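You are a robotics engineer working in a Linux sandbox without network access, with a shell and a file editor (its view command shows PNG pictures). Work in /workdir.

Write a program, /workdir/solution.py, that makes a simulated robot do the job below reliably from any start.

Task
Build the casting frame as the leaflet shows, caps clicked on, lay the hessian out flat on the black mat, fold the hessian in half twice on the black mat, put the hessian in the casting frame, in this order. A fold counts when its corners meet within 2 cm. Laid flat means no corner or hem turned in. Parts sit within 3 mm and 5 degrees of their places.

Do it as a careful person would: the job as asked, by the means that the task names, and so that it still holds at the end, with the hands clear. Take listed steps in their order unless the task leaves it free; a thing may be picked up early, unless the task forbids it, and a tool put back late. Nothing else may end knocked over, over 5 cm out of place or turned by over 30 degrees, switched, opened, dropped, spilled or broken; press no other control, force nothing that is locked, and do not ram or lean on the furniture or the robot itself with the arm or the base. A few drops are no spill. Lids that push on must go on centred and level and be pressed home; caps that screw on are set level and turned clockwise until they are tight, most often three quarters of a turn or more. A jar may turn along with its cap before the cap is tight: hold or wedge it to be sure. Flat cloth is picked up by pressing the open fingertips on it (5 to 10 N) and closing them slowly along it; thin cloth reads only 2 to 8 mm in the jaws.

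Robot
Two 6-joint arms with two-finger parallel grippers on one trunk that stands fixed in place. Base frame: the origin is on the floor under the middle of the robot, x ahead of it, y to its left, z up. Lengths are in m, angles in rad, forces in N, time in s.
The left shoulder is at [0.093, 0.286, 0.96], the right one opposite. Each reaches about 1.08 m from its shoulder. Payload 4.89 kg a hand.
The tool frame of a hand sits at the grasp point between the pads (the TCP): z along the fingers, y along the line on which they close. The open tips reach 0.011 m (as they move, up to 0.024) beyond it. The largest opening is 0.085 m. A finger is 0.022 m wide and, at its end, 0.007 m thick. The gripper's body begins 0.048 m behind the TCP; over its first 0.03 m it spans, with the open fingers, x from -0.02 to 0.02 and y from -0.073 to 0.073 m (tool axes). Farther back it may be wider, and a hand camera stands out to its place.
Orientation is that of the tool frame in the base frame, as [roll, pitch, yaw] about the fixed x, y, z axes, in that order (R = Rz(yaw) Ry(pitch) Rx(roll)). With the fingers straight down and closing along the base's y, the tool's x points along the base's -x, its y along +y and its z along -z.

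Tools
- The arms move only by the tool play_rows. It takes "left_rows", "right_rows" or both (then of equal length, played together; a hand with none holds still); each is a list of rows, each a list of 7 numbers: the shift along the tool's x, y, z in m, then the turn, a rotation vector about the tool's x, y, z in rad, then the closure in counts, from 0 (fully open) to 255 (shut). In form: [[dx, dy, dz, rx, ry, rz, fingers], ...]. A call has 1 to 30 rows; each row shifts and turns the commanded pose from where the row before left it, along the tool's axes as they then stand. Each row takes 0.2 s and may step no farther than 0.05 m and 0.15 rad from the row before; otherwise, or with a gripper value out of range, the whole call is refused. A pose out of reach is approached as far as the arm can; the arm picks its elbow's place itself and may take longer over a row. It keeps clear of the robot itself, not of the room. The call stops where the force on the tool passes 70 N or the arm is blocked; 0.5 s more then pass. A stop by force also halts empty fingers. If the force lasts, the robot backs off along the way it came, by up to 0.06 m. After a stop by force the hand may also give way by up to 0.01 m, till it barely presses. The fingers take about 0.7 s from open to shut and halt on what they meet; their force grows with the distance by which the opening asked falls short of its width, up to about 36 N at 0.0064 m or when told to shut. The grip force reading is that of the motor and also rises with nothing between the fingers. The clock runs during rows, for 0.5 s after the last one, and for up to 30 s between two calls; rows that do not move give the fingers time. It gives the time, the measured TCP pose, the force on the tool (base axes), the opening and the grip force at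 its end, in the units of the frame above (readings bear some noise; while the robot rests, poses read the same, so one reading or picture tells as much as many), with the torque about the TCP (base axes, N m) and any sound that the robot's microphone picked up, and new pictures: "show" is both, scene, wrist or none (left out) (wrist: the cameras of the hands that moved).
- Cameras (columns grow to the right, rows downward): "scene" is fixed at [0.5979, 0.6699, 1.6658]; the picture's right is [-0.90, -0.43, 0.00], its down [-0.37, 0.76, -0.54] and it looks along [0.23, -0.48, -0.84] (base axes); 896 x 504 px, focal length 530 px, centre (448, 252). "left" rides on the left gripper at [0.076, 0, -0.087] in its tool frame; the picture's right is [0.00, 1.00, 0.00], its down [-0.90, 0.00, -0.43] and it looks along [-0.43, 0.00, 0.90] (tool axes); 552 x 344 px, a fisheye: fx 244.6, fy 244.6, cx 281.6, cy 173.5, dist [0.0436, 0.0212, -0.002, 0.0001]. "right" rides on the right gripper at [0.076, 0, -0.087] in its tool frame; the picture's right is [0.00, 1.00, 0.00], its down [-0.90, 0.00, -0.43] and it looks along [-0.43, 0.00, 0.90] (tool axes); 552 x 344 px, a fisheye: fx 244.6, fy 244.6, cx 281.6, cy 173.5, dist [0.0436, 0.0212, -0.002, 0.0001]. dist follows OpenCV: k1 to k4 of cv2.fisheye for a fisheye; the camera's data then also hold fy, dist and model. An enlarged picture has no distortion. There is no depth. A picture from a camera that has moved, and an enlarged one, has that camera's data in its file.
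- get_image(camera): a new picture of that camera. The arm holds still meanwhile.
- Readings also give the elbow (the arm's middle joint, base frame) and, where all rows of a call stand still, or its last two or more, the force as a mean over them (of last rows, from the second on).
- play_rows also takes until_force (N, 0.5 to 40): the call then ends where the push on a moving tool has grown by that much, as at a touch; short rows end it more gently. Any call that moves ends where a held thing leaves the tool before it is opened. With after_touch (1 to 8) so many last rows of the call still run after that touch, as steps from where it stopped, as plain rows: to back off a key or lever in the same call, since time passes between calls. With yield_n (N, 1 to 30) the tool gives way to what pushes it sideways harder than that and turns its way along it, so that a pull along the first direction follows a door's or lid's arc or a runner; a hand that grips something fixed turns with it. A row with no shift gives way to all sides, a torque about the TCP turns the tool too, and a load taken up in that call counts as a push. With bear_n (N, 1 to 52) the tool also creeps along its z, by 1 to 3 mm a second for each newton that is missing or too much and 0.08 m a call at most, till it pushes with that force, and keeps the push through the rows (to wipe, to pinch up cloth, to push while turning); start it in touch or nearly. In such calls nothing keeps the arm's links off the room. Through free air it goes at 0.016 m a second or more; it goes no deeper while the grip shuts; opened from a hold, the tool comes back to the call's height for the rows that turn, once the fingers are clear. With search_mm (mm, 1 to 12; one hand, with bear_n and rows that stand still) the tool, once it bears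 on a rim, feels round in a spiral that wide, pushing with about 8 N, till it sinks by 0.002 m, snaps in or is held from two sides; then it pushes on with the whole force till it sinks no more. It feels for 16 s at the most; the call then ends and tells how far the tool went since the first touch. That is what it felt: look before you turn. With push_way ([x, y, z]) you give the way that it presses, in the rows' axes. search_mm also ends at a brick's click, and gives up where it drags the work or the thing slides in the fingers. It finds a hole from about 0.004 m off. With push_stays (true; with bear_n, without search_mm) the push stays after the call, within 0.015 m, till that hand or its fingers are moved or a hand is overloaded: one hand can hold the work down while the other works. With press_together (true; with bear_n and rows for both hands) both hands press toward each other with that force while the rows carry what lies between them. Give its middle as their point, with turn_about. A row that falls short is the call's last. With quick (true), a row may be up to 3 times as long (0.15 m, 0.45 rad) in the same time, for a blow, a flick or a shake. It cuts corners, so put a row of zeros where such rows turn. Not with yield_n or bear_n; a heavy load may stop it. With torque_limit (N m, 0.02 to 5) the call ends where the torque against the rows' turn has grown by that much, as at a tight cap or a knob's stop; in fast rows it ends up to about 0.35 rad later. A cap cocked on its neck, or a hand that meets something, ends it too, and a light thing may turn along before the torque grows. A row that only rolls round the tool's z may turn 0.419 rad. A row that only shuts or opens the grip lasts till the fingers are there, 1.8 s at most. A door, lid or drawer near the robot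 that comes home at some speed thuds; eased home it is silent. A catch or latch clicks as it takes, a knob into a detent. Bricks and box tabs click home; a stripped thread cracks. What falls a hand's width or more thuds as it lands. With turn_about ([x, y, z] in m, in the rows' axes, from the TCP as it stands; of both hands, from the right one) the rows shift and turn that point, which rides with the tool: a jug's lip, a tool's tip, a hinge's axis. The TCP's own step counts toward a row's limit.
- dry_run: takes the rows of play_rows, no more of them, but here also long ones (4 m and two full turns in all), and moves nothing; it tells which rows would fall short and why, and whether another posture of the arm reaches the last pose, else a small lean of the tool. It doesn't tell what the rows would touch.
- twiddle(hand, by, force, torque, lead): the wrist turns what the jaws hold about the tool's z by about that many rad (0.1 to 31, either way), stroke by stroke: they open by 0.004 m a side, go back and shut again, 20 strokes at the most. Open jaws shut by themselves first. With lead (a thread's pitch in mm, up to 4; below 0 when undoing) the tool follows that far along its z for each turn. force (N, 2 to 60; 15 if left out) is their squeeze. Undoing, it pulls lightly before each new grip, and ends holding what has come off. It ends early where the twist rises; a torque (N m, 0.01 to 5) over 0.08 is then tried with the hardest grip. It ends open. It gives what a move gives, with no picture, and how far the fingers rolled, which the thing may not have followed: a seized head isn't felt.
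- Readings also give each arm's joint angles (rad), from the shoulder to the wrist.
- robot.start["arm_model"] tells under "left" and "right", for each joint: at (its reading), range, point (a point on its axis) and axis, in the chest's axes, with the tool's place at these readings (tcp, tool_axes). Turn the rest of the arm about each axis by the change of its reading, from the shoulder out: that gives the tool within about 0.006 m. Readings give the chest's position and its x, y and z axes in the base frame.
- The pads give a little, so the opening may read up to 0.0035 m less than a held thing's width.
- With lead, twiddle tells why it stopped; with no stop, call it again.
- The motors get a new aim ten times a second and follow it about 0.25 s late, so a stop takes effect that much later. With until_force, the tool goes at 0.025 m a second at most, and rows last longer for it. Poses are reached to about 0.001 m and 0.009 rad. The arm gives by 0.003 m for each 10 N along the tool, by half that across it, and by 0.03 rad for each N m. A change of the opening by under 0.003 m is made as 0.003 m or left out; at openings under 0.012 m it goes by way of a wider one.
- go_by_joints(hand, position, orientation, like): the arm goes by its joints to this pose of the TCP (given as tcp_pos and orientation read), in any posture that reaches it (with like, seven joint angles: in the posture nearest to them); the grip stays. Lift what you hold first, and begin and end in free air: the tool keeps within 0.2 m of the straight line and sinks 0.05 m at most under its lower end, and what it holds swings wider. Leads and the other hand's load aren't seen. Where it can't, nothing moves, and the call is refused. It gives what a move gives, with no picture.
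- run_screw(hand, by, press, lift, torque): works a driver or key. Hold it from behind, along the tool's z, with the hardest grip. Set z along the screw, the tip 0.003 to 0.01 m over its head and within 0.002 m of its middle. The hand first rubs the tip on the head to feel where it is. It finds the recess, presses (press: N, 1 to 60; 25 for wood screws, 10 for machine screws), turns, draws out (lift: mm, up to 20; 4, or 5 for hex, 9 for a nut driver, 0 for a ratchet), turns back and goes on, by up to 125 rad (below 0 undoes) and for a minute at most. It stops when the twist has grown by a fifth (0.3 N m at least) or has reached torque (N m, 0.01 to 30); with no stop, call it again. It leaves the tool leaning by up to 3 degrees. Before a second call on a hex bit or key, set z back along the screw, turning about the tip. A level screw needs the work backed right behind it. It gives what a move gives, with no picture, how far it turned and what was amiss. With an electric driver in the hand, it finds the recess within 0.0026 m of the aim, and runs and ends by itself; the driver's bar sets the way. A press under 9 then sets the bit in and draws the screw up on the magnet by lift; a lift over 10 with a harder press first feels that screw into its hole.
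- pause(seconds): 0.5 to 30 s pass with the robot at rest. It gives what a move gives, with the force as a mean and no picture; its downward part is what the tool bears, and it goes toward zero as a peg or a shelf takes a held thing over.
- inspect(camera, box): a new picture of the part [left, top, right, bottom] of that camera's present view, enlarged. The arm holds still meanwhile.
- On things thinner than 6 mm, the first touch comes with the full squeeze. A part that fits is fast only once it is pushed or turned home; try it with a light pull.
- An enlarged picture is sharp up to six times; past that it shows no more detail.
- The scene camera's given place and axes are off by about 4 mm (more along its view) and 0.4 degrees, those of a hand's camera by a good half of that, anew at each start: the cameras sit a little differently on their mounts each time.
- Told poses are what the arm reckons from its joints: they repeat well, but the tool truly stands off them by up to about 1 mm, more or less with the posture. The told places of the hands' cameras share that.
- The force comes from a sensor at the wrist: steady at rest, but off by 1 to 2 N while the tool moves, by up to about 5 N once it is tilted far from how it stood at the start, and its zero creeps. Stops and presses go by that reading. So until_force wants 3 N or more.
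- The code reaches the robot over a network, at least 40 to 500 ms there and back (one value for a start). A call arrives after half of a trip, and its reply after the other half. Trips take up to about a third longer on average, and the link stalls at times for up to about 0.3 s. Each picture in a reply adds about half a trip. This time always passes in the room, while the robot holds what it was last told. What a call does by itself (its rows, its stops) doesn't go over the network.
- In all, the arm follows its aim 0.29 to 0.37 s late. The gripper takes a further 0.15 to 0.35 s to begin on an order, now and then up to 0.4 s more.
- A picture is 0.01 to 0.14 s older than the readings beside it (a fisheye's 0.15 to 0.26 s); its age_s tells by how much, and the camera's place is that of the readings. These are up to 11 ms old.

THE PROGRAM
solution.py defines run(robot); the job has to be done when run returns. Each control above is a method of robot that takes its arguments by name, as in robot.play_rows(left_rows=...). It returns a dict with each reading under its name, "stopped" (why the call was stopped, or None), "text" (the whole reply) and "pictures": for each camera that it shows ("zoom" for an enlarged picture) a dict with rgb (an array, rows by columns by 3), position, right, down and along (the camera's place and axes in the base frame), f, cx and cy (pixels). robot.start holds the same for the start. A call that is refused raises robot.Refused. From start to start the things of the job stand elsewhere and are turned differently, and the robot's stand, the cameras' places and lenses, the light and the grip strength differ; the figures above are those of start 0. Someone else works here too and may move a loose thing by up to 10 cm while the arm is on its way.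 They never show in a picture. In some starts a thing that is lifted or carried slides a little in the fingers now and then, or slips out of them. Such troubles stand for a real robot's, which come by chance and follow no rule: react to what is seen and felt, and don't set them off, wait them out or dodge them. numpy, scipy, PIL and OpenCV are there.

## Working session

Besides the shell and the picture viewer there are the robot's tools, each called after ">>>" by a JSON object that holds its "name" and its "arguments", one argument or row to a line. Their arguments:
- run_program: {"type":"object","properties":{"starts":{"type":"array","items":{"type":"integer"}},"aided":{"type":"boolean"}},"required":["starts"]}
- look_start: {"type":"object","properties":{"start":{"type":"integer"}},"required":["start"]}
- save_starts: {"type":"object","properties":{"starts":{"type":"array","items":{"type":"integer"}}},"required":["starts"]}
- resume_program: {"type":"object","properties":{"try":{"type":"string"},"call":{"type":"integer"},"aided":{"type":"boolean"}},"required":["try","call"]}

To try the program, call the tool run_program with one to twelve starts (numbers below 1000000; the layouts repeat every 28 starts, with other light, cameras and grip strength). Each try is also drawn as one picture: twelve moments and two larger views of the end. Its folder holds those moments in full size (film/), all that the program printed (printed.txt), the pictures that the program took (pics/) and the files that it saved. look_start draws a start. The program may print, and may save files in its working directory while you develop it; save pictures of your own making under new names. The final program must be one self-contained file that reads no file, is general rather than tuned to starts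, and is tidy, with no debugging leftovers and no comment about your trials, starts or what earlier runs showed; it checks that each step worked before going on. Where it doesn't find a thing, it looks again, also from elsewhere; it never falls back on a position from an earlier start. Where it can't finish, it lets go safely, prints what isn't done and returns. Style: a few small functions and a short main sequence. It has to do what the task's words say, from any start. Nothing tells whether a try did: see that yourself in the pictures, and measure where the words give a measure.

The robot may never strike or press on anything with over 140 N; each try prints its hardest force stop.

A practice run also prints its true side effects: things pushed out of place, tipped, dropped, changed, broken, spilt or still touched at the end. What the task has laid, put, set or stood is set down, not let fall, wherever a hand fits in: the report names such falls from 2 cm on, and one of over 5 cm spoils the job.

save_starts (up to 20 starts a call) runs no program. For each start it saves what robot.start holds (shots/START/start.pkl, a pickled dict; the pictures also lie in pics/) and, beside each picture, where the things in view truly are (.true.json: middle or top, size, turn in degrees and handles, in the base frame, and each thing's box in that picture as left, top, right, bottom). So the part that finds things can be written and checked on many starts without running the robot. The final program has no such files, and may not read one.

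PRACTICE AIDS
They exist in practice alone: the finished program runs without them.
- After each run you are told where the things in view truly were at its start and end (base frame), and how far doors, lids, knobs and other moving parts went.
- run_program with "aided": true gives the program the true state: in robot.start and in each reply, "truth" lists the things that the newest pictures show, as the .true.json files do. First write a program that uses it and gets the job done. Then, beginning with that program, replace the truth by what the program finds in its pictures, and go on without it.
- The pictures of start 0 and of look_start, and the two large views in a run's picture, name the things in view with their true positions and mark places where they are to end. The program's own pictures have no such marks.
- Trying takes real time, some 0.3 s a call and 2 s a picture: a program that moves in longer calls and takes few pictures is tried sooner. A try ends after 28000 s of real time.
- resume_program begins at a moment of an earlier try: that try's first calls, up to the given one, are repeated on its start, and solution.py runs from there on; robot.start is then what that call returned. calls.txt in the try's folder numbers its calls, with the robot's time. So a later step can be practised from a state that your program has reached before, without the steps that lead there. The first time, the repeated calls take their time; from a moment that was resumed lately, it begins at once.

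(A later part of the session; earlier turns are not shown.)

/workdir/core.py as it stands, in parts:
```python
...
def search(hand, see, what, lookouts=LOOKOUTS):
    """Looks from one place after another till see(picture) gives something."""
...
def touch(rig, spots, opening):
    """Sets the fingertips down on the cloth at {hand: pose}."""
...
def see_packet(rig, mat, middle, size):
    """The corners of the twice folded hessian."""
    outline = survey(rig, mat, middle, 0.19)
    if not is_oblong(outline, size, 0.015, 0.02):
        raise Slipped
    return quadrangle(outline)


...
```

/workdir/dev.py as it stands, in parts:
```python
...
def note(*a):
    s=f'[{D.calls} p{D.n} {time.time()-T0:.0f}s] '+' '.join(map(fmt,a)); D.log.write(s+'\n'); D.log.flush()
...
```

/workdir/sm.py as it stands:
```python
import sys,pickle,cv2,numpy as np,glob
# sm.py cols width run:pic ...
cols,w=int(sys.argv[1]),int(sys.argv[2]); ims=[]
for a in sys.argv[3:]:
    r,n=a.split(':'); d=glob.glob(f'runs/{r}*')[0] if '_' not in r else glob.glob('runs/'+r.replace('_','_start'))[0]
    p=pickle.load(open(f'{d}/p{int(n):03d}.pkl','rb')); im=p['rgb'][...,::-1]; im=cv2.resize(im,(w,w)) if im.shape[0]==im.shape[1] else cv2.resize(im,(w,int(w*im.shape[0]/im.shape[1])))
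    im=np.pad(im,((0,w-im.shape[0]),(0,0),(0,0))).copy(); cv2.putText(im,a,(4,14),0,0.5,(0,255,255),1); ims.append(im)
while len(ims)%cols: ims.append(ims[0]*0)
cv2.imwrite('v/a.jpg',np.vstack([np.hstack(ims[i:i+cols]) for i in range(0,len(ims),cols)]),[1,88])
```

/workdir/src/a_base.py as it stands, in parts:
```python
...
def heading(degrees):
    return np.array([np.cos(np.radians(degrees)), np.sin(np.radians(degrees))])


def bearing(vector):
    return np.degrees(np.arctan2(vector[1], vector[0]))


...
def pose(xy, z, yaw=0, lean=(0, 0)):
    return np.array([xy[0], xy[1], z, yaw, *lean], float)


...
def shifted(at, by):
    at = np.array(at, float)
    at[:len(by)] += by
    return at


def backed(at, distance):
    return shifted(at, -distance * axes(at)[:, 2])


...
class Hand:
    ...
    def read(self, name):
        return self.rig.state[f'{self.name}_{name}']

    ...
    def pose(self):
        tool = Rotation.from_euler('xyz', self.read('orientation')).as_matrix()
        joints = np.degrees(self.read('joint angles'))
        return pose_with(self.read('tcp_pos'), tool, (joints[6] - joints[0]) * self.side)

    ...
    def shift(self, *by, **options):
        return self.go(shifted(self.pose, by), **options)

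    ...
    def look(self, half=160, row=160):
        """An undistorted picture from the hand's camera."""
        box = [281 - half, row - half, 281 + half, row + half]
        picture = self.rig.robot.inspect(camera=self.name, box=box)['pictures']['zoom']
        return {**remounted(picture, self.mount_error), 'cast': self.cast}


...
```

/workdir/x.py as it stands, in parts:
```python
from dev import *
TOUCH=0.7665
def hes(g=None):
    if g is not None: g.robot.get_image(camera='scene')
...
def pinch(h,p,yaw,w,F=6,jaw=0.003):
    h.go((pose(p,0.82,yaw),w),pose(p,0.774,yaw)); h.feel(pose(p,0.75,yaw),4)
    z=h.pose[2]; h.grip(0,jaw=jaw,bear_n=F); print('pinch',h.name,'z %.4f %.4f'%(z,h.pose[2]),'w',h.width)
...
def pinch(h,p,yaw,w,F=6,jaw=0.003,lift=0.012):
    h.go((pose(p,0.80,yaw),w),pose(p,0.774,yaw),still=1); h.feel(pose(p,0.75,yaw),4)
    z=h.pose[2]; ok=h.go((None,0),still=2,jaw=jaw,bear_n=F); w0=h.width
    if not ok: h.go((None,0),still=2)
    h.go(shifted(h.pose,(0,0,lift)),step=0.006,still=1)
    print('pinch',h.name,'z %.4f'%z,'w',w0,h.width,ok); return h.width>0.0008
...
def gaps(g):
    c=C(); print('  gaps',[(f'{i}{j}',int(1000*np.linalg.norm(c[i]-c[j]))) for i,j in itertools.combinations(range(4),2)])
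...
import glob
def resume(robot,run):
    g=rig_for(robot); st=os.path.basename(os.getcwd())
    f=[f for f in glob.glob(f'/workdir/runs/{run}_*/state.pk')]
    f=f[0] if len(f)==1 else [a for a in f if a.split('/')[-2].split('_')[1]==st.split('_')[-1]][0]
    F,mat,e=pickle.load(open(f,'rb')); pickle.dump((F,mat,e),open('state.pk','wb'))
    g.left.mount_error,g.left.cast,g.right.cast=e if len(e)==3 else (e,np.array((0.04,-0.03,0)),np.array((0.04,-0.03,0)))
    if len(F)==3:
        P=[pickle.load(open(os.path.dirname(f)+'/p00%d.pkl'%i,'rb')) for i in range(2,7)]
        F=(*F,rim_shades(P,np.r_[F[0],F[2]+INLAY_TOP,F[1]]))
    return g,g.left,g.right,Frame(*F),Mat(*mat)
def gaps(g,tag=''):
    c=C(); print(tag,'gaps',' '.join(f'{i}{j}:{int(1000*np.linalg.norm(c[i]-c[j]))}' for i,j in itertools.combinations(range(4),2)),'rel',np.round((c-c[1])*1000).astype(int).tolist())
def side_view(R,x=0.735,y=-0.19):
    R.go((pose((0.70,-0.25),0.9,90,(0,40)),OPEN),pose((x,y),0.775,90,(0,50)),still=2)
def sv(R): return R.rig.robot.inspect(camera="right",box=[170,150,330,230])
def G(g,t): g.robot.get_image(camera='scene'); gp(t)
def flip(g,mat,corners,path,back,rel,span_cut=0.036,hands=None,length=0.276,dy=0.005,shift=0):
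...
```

```bash
cd /workdir; grep -nE "^\[(12[0-9]|13[0-9]|14[0-2]) " runs/090_start100/log.txt | cut -c1-330; grep -E "\*" runs/090_start100/log.txt | cut -c1-260 | head -20; grep -A6 SLIPPED runs/090_start100/log.txt | cut -c1-500 | head -3
```

```text
41:[120 p20 684s] survey [ 0.6474 -0.0968] [([[0.597, -0.025, 0.742], [0.599, -0.025, 0.741], [0.593, -0.027, 0.754], [0.613, -0.014, 0.753]], 0.27, 0.762)]
42:[120 p20 684s] GAPS released 01:2 02:12 03:22 12:14 13:21 23:23 c [[597, -25, 742], [599, -25, 741], [593, -27, 754], [613, -14, 753]] 0.2700 0.7620
43:[123 p21 693s] excess -0.0029
44:[123 p21 693s] GAPS even 01:2 02:12 03:22 12:14 13:21 23:23 c [[597, -25, 742], [599, -25, 741], [593, -27, 754], [613, -14, 753]] 0.2700 0.7620
45:[127 p22 704s] survey [ 0.6463 -0.0972] [([[0.597, -0.025, 0.742], [0.599, -0.025, 0.741], [0.593, -0.027, 0.754], [0.613, -0.014, 0.753]], 0.27, 0.762)]
46:[127 p22 704s] oblong [[ 0.5992 -0.0018] [ 0.5639 -0.1569] [ 0.6899 -0.1854] [ 0.7297 -0.0542]] [0.1349 0.1481] 0.9860 0.0178 0.0090
47:[130 p22 740s] faces L[ 0.5684 -0.0657  0.7309][-106.9   79.4  -24.7] F[12.9, 0.7, -41.7] T[-0.01, 0.98, 0.26] w=0.0312
48:[131 p23 743s] GAPS gripped 01:3 02:13 03:22 12:16 13:22 23:25 c [[597, -26, 744], [598, -25, 741], [592, -28, 756], [613, -14, 754]] 0.2700 0.7620
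49:[132 p23 750s]    * {'stopped': 'stopped in row 3 (left hand): the force on the tool passed its limit at 101 N (the readings are from after the stop); the commanded pose is now the measured one'}
50:[132 p23 750s] SLIPPED an, turn)    ~~~~~^^^^^^^^^^^^^^^^^^^^^^^^^^^^^^^^^^^^^^^^^^^^^^^^^^^^^^^^^^^^^^^^^^^^^^^^^^^^^                 for x, z, lean in ((0.008, 0.035, 62), (0.043, 0.095, 25), (0.078, 0.15, 0), (0.09, 0.21, 0))])                 ^^^^^^^^^^^^^^^^^^^^^^^^^^^^^^^^^^^^^^^^^^^^^^^^^^^^^^^^^^^^^^^^^^^^^^^^^^^^^^^^
51:[134 p23 764s]    * {'stopped': 'stopped in row 3 (left hand): the force on the tool passed its limit at 105 N (the readings are from after the stop); the commanded pose is now the measured one'}
52:[140 p25 784s] survey [ 0.6482 -0.0987] [([[0.599, -0.026, 0.742], [0.6, -0.026, 0.741], [0.597, -0.027, 0.755], [0.615, -0.014, 0.754]], 0.27, 0.763)]
53:[140 p25 784s] oblong [[ 0.6044 -0.0031] [ 0.5676 -0.1551] [ 0.689  -0.1877] [ 0.734  -0.0558]] [0.1328 0.1479] 0.9837 0.0167 0.1281
54:[142 p26 787s] pairs [(array([ 0.62, -0.01]), array([ 0.69, -0.19]), np.float64(0.127)), (array([ 0.6 , -0.02]), array([ 0.69, -0.19]), np.float64(0.137))]
55:[142 p26 787s] corners [(array([ 0.685, -0.186]), np.float64(0.0048)), (array([ 0.62 , -0.011]), np.float64(0.0081)), (array([ 0.73 , -0.072]), np.float64(0.011)), (array([ 0.601, -0.025]), np.float64(0.012))]
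56:[142 p26 787s] GAPS lay 01:1 02:13 03:23 12:14 13:23 23:22 c [[599, -26, 742], [600, -26, 741], [597, -27, 755], [615, -14, 754]] 0.2700 0.7630
[72 p13 313s]    * {'stopped': 'stopped in row 16 (left hand): the held thing left the tool; the commanded pose is now the measured one'}
[132 p23 750s]    * {'stopped': 'stopped in row 3 (left hand): the force on the tool passed its limit at 101 N (the readings are from after the stop); the commanded pose is now the measured one'}
[134 p23 764s]    * {'stopped': 'stopped in row 3 (left hand): the force on the tool passed its limit at 105 N (the readings are from after the stop); the commanded pose is now the measured one'}
[323 p40 1770s]    * {'left hand out of reach, approached as far as the arm can': 'row 9 (row 9: the arm would meet the other arm; short by 0.007 m and 0.035 rad)'}
[132 p23 750s] SLIPPED an, turn)    ~~~~~^^^^^^^^^^^^^^^^^^^^^^^^^^^^^^^^^^^^^^^^^^^^^^^^^^^^^^^^^^^^^^^^^^^^^^^^^^^^^                 for x, z, lean in ((0.008, 0.035, 62), (0.043, 0.095, 25), (0.078, 0.15, 0), (0.09, 0.21, 0))])                 ^^^^^^^^^^^^^^^^^^^^^^^^^^^^^^^^^^^^^^^^^^^^^^^^^^^^^^^^^^^^^^^^^^^^^^^^^^^^^^^^^^^^^^^^^^^^^^^  File "/workdir/core.py", line 973, in carry    raise Slippedcore.Slipped
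[134 p23 764s]    * {'stopped': 'stopped in row 3 (left hand): the force on the tool passed its limit at 105 N (the readings are from after the stop); the commanded pose is now the measured one'}
[140 p25 784s] survey [ 0.6482 -0.0987] [([[0.599, -0.026, 0.742], [0.6, -0.026, 0.741], [0.597, -0.027, 0.755], [0.615, -0.014, 0.754]], 0.27, 0.763)]
```

```bash
cd /workdir; python3 sm.py 6 300 090_100:13 090_100:14 090_100:15 090_100:16 090_100:17 090_100:19 090_100:20 090_100:21 090_100:22 090_100:24 090_104:22 090_104:26
```

```text
(no output)
```

View /workdir/v/a.jpg

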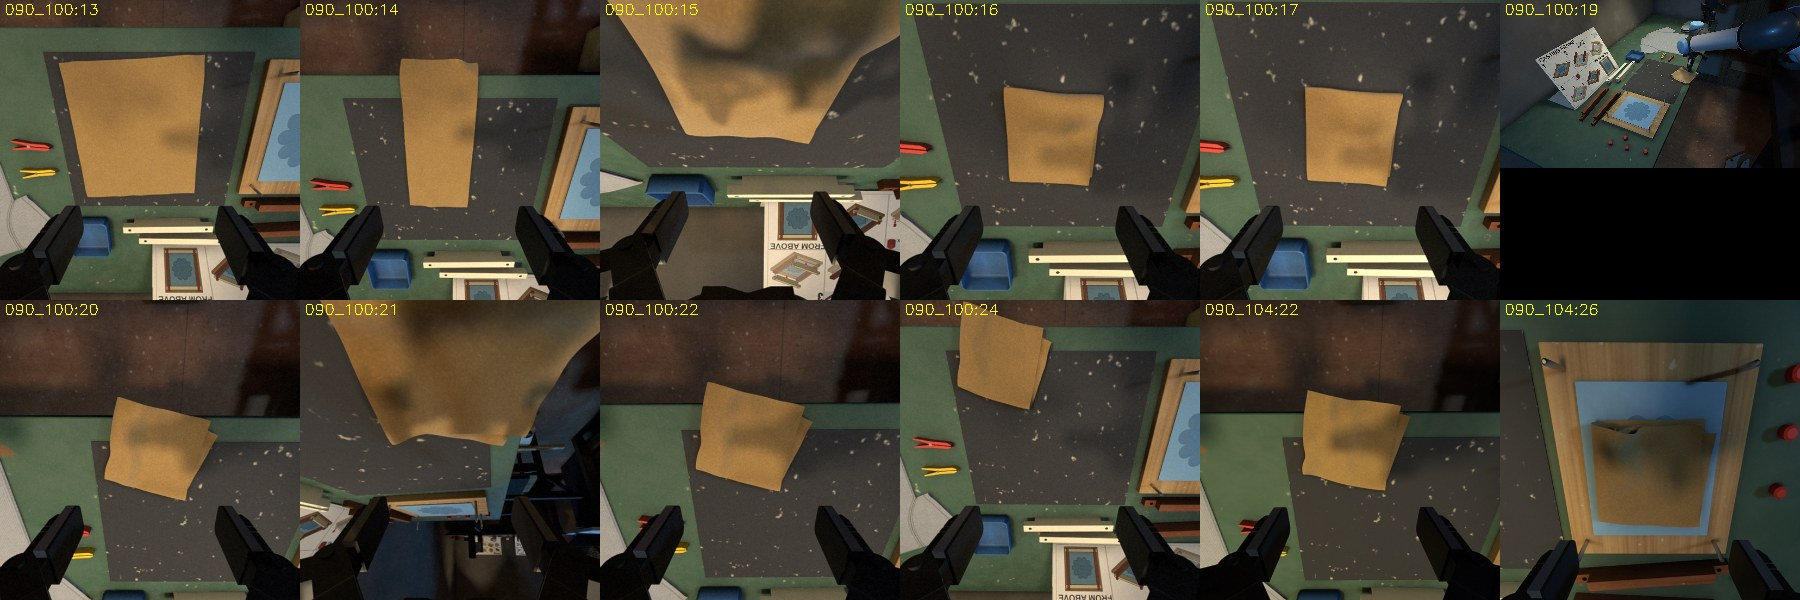

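```bash
cd /workdir; cat > t_lay2.py <<'EOF'
import sys,glob,re,ast,numpy as np,itertools
# corners 2 and 3 (the upper half) against the lower half's mean, in mm
for d in sorted(glob.glob(f'runs/{sys.argv[1]}_*'),key=lambda d:int(d.split('start')[1])):
    out=[]
    for l in open(d+'/log.txt'):
        m=re.search(r'GAPS (\w+).* c (\[\[.*\]\])',l)
        if 'SLIPPED' in l: break
        if ' pinch L' in l and out: out.append('w'+l.split('w=')[1].strip()[3:])
        if not m or not re.search(sys.argv[2],m[1]): continue
        c=np.array(ast.literal_eval(m[2])); r=np.round(c-c[:2].mean(0)).astype(int)
        out.append(m[1][:4]+(f' {(c[1]-c[0])[:2].tolist()}{(c[2]-c[3])[:2].tolist()}' if m[1]=='fold1' else f' {r[3][:2].tolist()}{r[2][:2].tolist()}').replace(', ',','))
    print(d.split('start')[1],' '.join(out))
EOF
python3 t_lay2.py 090 'fold1|fold2|pinched|dragged|gripped|frame'; grep -h "oblong" runs/090_start10*/log.txt | awk '$5<0.61 && $5>0.5' | grep -E "\[0\.1[0-9]* +0\.1" | cut -c1-150 | head -0; for s in 100 101 102 103 104 105 106 107; do grep -B2 "faces L" runs/090_start$s/log.txt | grep -E "oblong|faces" | sed -n '3,4p' | sed -E 's/^\[[^]]*\]//; s/T\[[^]]*\]//' | tr '\n' ' ' | cut -c1-230; echo; done
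```

```text
100 fold [0,0][2,3] fold [12,-6][12,-6] w027 pinc [20,-11][18,-10] drag [14,10][-6,-3] grip [16,12][-6,-2]
101 fold [0,-2][4,-1] fold [3,0][-1,-2] w029 pinc [9,-1][9,-4] drag [-4,0][-1,0] grip [-2,5][1,6] fram [5,6][10,6]
102 fold [1,-2][3,-1] fold [7,4][3,2] w052 pinc [10,5][6,3] drag [-8,5][-8,2] grip [-6,5][-5,2] fram [2,6][4,3]
103 fold [0,-3][1,1] fold [0,0][-2,1] w048 pinc [4,0][2,-1] drag [-4,4][-4,2] grip [0,4][0,2] fram [4,5][4,2]
104 fold [1,-2][2,0] fold [8,1][9,0] w024 pinc [13,-2][9,-2] drag [4,8][-9,-6] grip [4,8][-10,-6]
105 fold [0,0][5,-2] fold [2,0][0,-2] w044 pinc [6,0][2,-4] drag [-4,4][-2,2] grip [0,8][2,5] fram [6,9][8,6]
106 fold [-1,-2][5,-3] fold [2,0][0,-4] w06 pinc [6,2][4,-2] drag [-4,2][-2,-2] grip [-4,6][-2,6] fram [4,8][6,8]
107 fold [-3,-1][5,-2] fold [10,12][3,8] w064 pinc [12,10][8,6] drag [-16,-1][-12,-4] grip [-14,2][-12,-2] fram [-8,2][-4,-2]
 oblong [[ 0.5992 -0.0018] [ 0.5639 -0.1569] [ 0.6899 -0.1854] [ 0.7297 -0.0542]] [0.1349 0.1481] 0.9860 0.0178 0.0090  faces L[ 0.5684 -0.0657  0.7309][-106.9   79.4  -24.7] F[12.9, 0.7, -41.7]  w=0.0312 

 oblong [[ 0.5975 -0.0097] [ 0.5627 -0.1441] [ 0.6888 -0.1733] [ 0.7257 -0.0394]] [0.1305 0.1389] 1.0043 0.0030 0.0014  faces L[ 0.5619 -0.0665  0.7459][-103.3   82.6  -19.2] F[-0.8, -4.1, 1.4]  w=0.004 

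 oblong [[ 0.5679 -0.0109] [ 0.5581 -0.1546] [ 0.6892 -0.1597] [ 0.7029 -0.0164]] [0.1331 0.1439] 0.9970 0.0068 0.0008  faces L[ 0.5587 -0.0765  0.7461][-92.1  84.7  -3.6] F[1.1, -2.2, 3.1]  w=0.0044 

 oblong [[ 0.5682 -0.0215] [ 0.5598 -0.1653] [ 0.6886 -0.1717] [ 0.6985 -0.0313]] [0.1298 0.1424] 0.9992 0.0038 0.0020  faces L[ 0.5598 -0.0877  0.7463][-93.4  84.9  -5.1] F[-1.3, 0.7, 0.1]  w=0.0044 

 oblong [[ 0.5817 -0.0065] [ 0.5637 -0.1598] [ 0.6849 -0.1747] [ 0.7213 -0.042 ]] [0.1331 0.146 ] 0.9862 0.0137 0.0071  faces L[ 0.5615 -0.0752  0.745 ][-100.3   83.5  -15.8] F[1.1, -1.4, 0.5]  w=0.0044 

 oblong [[ 0.5668 -0.0173] [ 0.5601 -0.1591] [ 0.6874 -0.1652] [ 0.698  -0.0244]] [0.1294 0.1416] 1.0047 0.0029 0.0024  faces L[ 0.5609 -0.0811  0.7463][-93.   85.   -4.5] F[-2.2, -0.3, -2.8]  w=0.0041 

 oblong [[ 0.5721 -0.0187] [ 0.5643 -0.1551] [ 0.6883 -0.1681] [ 0.7065 -0.0245]] [0.1296 0.1406] 0.9999 0.0065 0.0027  faces L[ 0.5606 -0.0798  0.746 ][-94.4  84.8  -6.5] F[1.5, -0.5, -0.7]  w=0.0044 

 oblong [[ 0.561  -0.0276] [ 0.5564 -0.1695] [ 0.6825 -0.1732] [ 0.7034 -0.0297]] [0.1343 0.1435] 0.9841 0.0156 0.0022  faces L[ 0.5601 -0.0927  0.7454][-91.1  85.   -1.8] F[1.2, 1.0, 0.0]  w=0.004 
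```

```bash
cd /workdir; for s in 100 101 104 103; do grep -E "pressed|GAPS fold2|GAPS pinched| pinch L" runs/090_start$s/log.txt | sed -n '3,6p' | cut -c1-125; done; sed -n '100,108p' runs/090_start100/calls.txt | tr '\n' ';'; grep -E "^\[10[0-9] " runs/090_start100/log.txt | cut -c1-60
cat > solution.py <<'EOF'
import sys; sys.path.insert(0,'/workdir')
from x import *
def run(robot):
    g,L,R,F,mat=resume(robot,'090')
    c=see_packet(g,mat,np.array((0.77,-0.02)),(0.135,0.13))
    fold,inward=c[:2].mean(0),bearing(c[0]-c[1])-90
    L.go(pose(fold,mat.z+0.14,inward-90))
    gr=Grip(0.021,0.014,10,5,0.006)
    way,opening=heading(inward),gr.inside+gr.outside
    at=pose(fold+way*(gr.inside-opening/2),mat.z+0.001,inward-90,gr.tilt*way)
    touch(g,{L:backed(at,TIP)},opening); note('touch',L); L.look(70,215)
    L.go(shifted(L.pose,gr.draw*way),step=0.002,still=1,bear_n=gr.force); note('draw',L); L.look(70,215)
    pinch(g,[L],gr.force,way*opening/2); L.look(70,215); G(g,'pinched')
EOF
```

```text
[102 p16 563s] pressed L[ 0.7371 -0.0232  0.7589][-5.3  0.3  0.3] F[1.9, 3.8, 10.3] T[0.24, 0.11, -0.1] w=0.0861
[103 p16 568s] GAPS fold2 01:1 02:18 03:16 12:17 13:15 23:4 c [[841, 26, 744], [842, 25, 743], [853, 20, 756], [853, 19, 752]
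[112 p17 628s] pinch L[ 0.7421 -0.0347  0.7716][-94.4   4.2  -0.6] F[-0.7, 0.5, 1.0] T[-0.06, -0.02, 0.01] w=0.0027
[113 p18 631s] GAPS pinched 01:2 02:23 03:24 12:22 13:23 23:4 c [[846, 26, 744], [847, 24, 743], [865, 15, 753], [867, 14, 74
[101 p16 513s] pressed L[ 0.7353 -0.0209  0.7561][-4.7  0.1  0.3] F[-1.1, 2.5, 11.3] T[0.15, 0.02, 0.01] w=0.0864
[102 p16 518s] GAPS fold2 01:3 02:10 03:8 12:11 13:8 23:5 c [[842, 26, 744], [844, 23, 743], [842, 23, 754], [846, 25, 751]] 
[111 p17 566s] pinch L[ 0.7381 -0.0332  0.7706][-94.2   4.   -0.4] F[-1.2, 0.9, 0.3] T[-0.1, -0.09, 0.0] w=0.0029
[112 p18 568s] GAPS pinched 01:6 02:12 03:7 12:16 13:13 23:5 c [[851, 23, 744], [845, 23, 743], [857, 19, 754], [857, 22, 749
[101 p16 479s] pressed L[ 0.7355 -0.0228  0.7604][-2.2  0.1  0.5] F[-1.6, 1.7, 10.9] T[0.31, -0.02, 0.01] w=0.086
[102 p16 483s] GAPS fold2 01:3 02:14 03:12 12:14 13:12 23:2 c [[839, 26, 744], [841, 24, 743], [849, 25, 755], [848, 26, 753]
[111 p17 528s] pinch L[ 0.7401 -0.0347  0.7721][-91.3   3.8   0. ] F[-1.1, 0.1, -0.3] T[0.0, -0.03, 0.01] w=0.0024
[112 p18 529s] GAPS pinched 01:6 02:11 03:13 12:16 13:19 23:4 c [[851, 22, 744], [845, 23, 743], [857, 20, 754], [861, 20, 75
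[107 p17 506s] pressed L[ 0.7267 -0.0253  0.7581][-0.4  0.3  0.2] F[-2.1, 1.1, 12.3] T[0.3, 0.03, 0.03] w=0.0855
[108 p17 510s] GAPS fold2 01:5 02:10 03:7 12:12 13:9 23:3 c [[851, 24, 745], [846, 22, 743], [847, 24, 755], [849, 23, 752]] 
[117 p18 563s] pinch L[ 0.7345 -0.0367  0.7709][-90.8   4.3  -0.5] F[-1.0, -0.7, 0.3] T[0.07, -0.06, 0.0] w=0.0048
[118 p19 566s] GAPS pinched 01:5 02:10 03:6 12:13 13:10 23:4 c [[851, 24, 745], [846, 22, 743], [851, 22, 755], [852, 23, 751
100 269.7 s play_rows;101 271.8 s play_rows;102 274.3 s play_rows;103 275.8 s play_rows;104 277.4 s play_rows;105 279.5 s play_rows;106 279.9 s inspect;107 284.0 s play_rows;108 286.6 s play_rows;[102 p16 563s] pressed L[ 0.7371 -0.0232  0.7589][-5.3  0.3 
[103 p16 568s] GAPS fold2 01:1 02:18 03:16 12:17 13:15 23:4 
[106 p17 573s] survey [ 0.7868 -0.0366] [([[0.841, 0.026, 0.
[106 p17 573s] oblong [[ 0.7213  0.0316] [ 0.7111 -0.097 ] [
```

>>> {"name": "resume_program", "arguments": {
  "try": "090_start104",
  "call": 102,
  "aided": true
}}

```text
start 104: the program crashed; ended at 243 s after 9 calls; force stops 0; side effects: scrim is still touched; picture: runs/091_start104/film.png
truly, at the start (base frame, m): long fence middle [0.943, 0.307, 0.758], turned -85.0 degrees; short fence middle [0.982, 0.033, 0.758], turned -92.0 degrees; long fence middle [1.016, 0.297, 0.758], turned -94.0 degrees; short fence middle [1.03, 0.02, 0.758], turned -90.0 degrees; pin cap middle [0.726, 0.473, 0.749], turned -5.0 degrees; pin cap middle [0.664, 0.466, 0.749], turned -34.0 degrees; pin cap middle [0.803, 0.48, 0.749], turned -33.0 degrees; pin cap middle [0.958, 0.467, 0.749], turned -16.0 degrees; hessian middle [0.782, -0.016, 0.759], its own corners [[0.764, 0.093, 0.743], [0.796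, -0.004, 0.743], [0.867, -0.114, 0.743], [0.679, -0.031, 0.743]], 35% lying open; black mat top [0.785, -0.015, 0.742], turned -90.0 degrees; casting frame top [0.77, 0.305, 0.761], turned -90.0 degrees; red peg middle [0.79, -0.26, 0.748], turned -95.0 degrees; yellow peg middle [0.85, -0.26, 0.748], turned -86.0 degrees
truly, at the end (base frame, m): long fence middle [0.943, 0.307, 0.758], turned -85.0 degrees; short fence middle [0.982, 0.033, 0.758], turned -92.0 degrees; long fence middle [1.016, 0.297, 0.758], turned -94.0 degrees; short fence middle [1.03, 0.02, 0.758], turned -90.0 degrees; pin cap middle [0.726, 0.473, 0.749], turned -5.0 degrees; pin cap middle [0.664, 0.466, 0.749], turned -34.0 degrees; pin cap middle [0.803, 0.48, 0.749], turned -33.0 degrees; pin cap middle [0.958, 0.467, 0.749], turned -16.0 degrees; hessian middle [0.781, -0.033, 0.747], its own corners [[0.839, 0.026, 0.744], [0.841, 0.024, 0.743], [0.849, 0.025, 0.754], [0.849, 0.026, 0.752]], 25% lying open; black mat top [0.785, -0.015, 0.742], turned -90.0 degrees; casting frame top [0.77, 0.305, 0.761], turned -90.0 degrees; red peg middle [0.79, -0.26, 0.748], turned -95.0 degrees; yellow peg middle [0.85, -0.26, 0.748], turned -86.0 degrees; blue tin middle [1.03, -0.17, 0.757], turned -90.0 degrees; grey t-shirt middle [0.894, -0.53, 0.742], its own corners (two of the hem, then the upper outer ends) [[0.634, -0.712, 0.742], [0.634, -0.348, 0.743], [1.021, -0.255, 0.743], [1.021, -0.805, 0.743]], the middle of its top edge [1.118, -0.53, 0.742], 100% lying open
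Traceback (most recent call last):
  File "solution.py", line 13, in run
    pinch(g,[L],gr.force,way*opening/2); L.look(70,215); G(g,'pinched')
    ~~~~~^^^^^^^^^^^^^^^^^^^^^^^^^^^^^^
  File "/workdir/x.py", line 24, in pinch
    h.go((pose(p,0.80,yaw),w),pose(p,0.774,yaw),still=1); h.feel(pose(p,0.75,yaw),4)
    ^^^^
AttributeError: 'Rig' object has no attribute 'go'
```

```bash
cd /workdir; d=$(ls -d runs/091*); echo $d; cut -c1-170 $d/log.txt | grep -v survey; python3 sm.py 4 400 091:1 091:2 091:3 091:4
```

```text
runs/091_start104
[3 p1 359s] oblong [[ 0.7167  0.0308] [ 0.7136 -0.0992] [ 0.8538 -0.1039] [ 0.8538  0.0277]] [0.1387 0.1309] 1.0065 0.0030 0.0037
[6 p1 366s] touch L[ 0.7153 -0.0337  0.769 ][-91.1   9.8  -0.3] F[0.2, -0.8, 1.4] T[0.09, -0.02, 0.02] w=0.0344
[8 p2 371s] draw L[ 0.72   -0.0345  0.769 ][-91.2   9.5  -0.3] F[-3.8, -1.2, 3.2] T[0.08, 0.04, 0.04] w=0.0352Traceback (most recent call last):
  File "/workdir/sm.py", line 6, in <module>
    p=pickle.load(open(f'{d}/p{int(n):03d}.pkl','rb')); im=p['rgb'][...,::-1]; im=cv2.resize(im,(w,w)) if im.shape[0]==im.shape[1] else cv2.resize(im,(w,int(w*im.shape[0]/im.shape[1])))
                  ~~~~^^^^^^^^^^^^^^^^^^^^^^^^^^^^^^^
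FileNotFoundError: [Errno 2] No such file or directory: 'runs/091_start104/p004.pkl'
```

View /workdir/v/a.jpg

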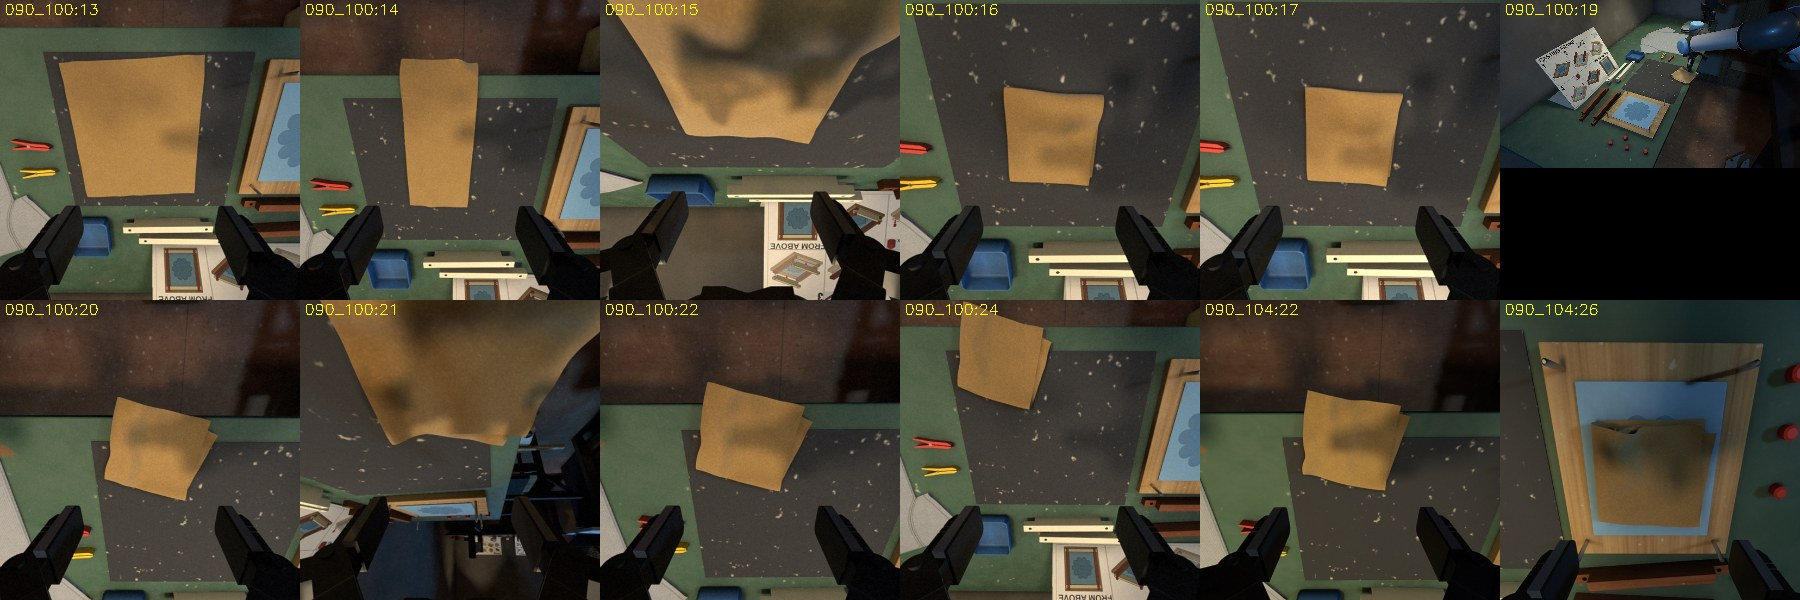

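```bash
cd /workdir; cp x.py x_old.py; python3 - <<'EOF'
s=open('x.py').read()
open('x.py','w').write('from dev import *\nimport glob\n'+s[s.index('def resume('):s.index("def gaps(g,tag=''")]+s[s.index('def side_view'):s.index('def G(g,t)')])
EOF
cat > solution.py <<'EOF'
import sys; sys.path.insert(0,'/workdir')
from x import *
def run(robot):
    g,L,R,F,mat=resume(robot,'090')
    c=see_packet(g,mat,np.array((0.77,-0.02)),(0.135,0.13))
    fold,inward=c[:2].mean(0),bearing(c[0]-c[1])-90
    L.go(pose(fold,mat.z+0.14,inward-90)); side_view(R,0.722,-0.17); sv=lambda:g.robot.inspect(camera='right',box=[211,110,351,250]); sv()
    gr=Grip(0.021,0.014,10,5,0.006)
    way,opening=heading(inward),gr.inside+gr.outside
    at=pose(fold+way*(gr.inside-opening/2),mat.z+0.001,inward-90,gr.tilt*way)
    touch(g,{L:backed(at,TIP)},opening); note('touch',L); sv()
    L.go(shifted(L.pose,gr.draw*way),step=0.002,still=1,bear_n=gr.force); note('draw',L); sv()
    for w in (0.024,0.014,0):
        L.go((shifted(L.pose,way*(L.opening-w)/2),w),jaw=0.003,still=1,bear_n=gr.force); note('w',L); sv()
    L.shift(0,0,0.004,still=2); note('up',L); sv(); G(g,'pinched')
EOF
```

```text
(no output)
```

>>> {"name": "resume_program", "arguments": {
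  "try": "090_start104",
  "call": 102,
  "aided": true
}}

```text
start 104: the program ran to its end; ended at 256 s after 20 calls; force stops 0; side effects: scrim is still touched; picture: runs/092_start104/film.png
truly, at the start (base frame, m): long fence middle [0.943, 0.307, 0.758], turned -85.0 degrees; short fence middle [0.982, 0.033, 0.758], turned -92.0 degrees; long fence middle [1.016, 0.297, 0.758], turned -94.0 degrees; short fence middle [1.03, 0.02, 0.758], turned -90.0 degrees; pin cap middle [0.726, 0.473, 0.749], turned -5.0 degrees; pin cap middle [0.664, 0.466, 0.749], turned -34.0 degrees; pin cap middle [0.803, 0.48, 0.749], turned -33.0 degrees; pin cap middle [0.958, 0.467, 0.749], turned -16.0 degrees; hessian middle [0.782, -0.016, 0.759], its own corners [[0.764, 0.093, 0.743], [0.796, -0.004, 0.743], [0.867, -0.114, 0.743], [0.679, -0.031, 0.743]], 35% lying open; black mat top [0.785, -0.015, 0.742], turned -90.0 degrees; casting frame top [0.77, 0.305, 0.761], turned -90.0 degrees; red peg middle [0.79, -0.26, 0.748], turned -95.0 degrees; yellow peg middle [0.85, -0.26, 0.748], turned -86.0 degrees
truly, at the end (base frame, m): long fence middle [0.943, 0.307, 0.758], turned -85.0 degrees; short fence middle [0.982, 0.033, 0.758], turned -92.0 degrees; long fence middle [1.016, 0.297, 0.758], turned -94.0 degrees; short fence middle [1.03, 0.02, 0.758], turned -90.0 degrees; pin cap middle [0.726, 0.473, 0.749], turned -5.0 degrees; pin cap middle [0.664, 0.466, 0.749], turned -34.0 degrees; pin cap middle [0.803, 0.48, 0.749], turned -33.0 degrees; pin cap middle [0.958, 0.467, 0.749], turned -16.0 degrees; hessian middle [0.789, -0.034, 0.748], its own corners [[0.847, 0.025, 0.745], [0.843, 0.025, 0.743], [0.856, 0.022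, 0.754], [0.857, 0.023, 0.753]], 23% lying open; black mat top [0.785, -0.015, 0.742], turned -90.0 degrees; casting frame top [0.77, 0.305, 0.761], turned -90.0 degrees; red peg middle [0.79, -0.26, 0.748], turned -95.0 degrees; yellow peg middle [0.85, -0.26, 0.748], turned -86.0 degrees; blue tin middle [1.03, -0.17, 0.757], turned -90.0 degrees; grey t-shirt middle [0.894, -0.53, 0.742], its own corners (two of the hem, then the upper outer ends) [[0.634, -0.712, 0.742], [0.634, -0.348, 0.743], [1.021, -0.255, 0.743], [1.021, -0.805, 0.743]], the middle of its top edge [1.118, -0.53, 0.742], 100% lying open
```

```bash
cd /workdir; d=$(ls -d runs/092*); cut -c1-140 $d/log.txt | grep -v survey; python3 sm.py 4 400 092:2 092:3 092:4 092:5 092:6 092:7 092:8
```

```text
[3 p1 4s] oblong [[ 0.7167  0.0308] [ 0.7135 -0.0994] [ 0.8532 -0.1038] [ 0.8544  0.0286]] [0.1388 0.1313] 1.0061 0.0026 0.0038
[8 p2 15s] touch L[ 0.7152 -0.0342  0.7691][-91.1   9.9  -0.2] F[-0.1, -1.1, 0.9] T[0.12, -0.05, 0.02] w=0.0344
[10 p3 19s] draw L[ 0.7206 -0.0346  0.7689][-91.1   9.7  -0.3] F[-3.7, -1.0, 3.3] T[0.05, -0.02, 0.02] w=0.0352
[12 p4 25s] w L[ 0.7259 -0.0346  0.7691][-91.2   9.7   0.1] F[-5.0, 0.5, 5.3] T[0.08, 0.09, -0.03] w=0.0244
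[14 p5 31s] w L[ 0.7313 -0.0348  0.7689][-91.3   9.8  -0.3] F[-4.4, 0.2, 4.5] T[0.03, -0.04, 0.03] w=0.0156
[16 p6 40s] w L[ 0.7379 -0.0353  0.7706][-91.2   9.8  -0.3] F[-4.1, -0.2, 4.5] T[0.07, 0.0, 0.04] w=0.0072
[18 p7 48s] up L[ 0.7383 -0.0348  0.7744][-91.2   9.8  -0.3] F[-1.8, -0.4, 2.8] T[0.06, 0.02, 0.01] w=0.0044
[20 p9 50s] GAPS pinched 01:4 02:13 03:12 12:17 13:17 23:1 c [[847, 25, 745], [843, 25, 743], [856, 22, 754], [857, 23, 753]] 0.2300 0.7800
```

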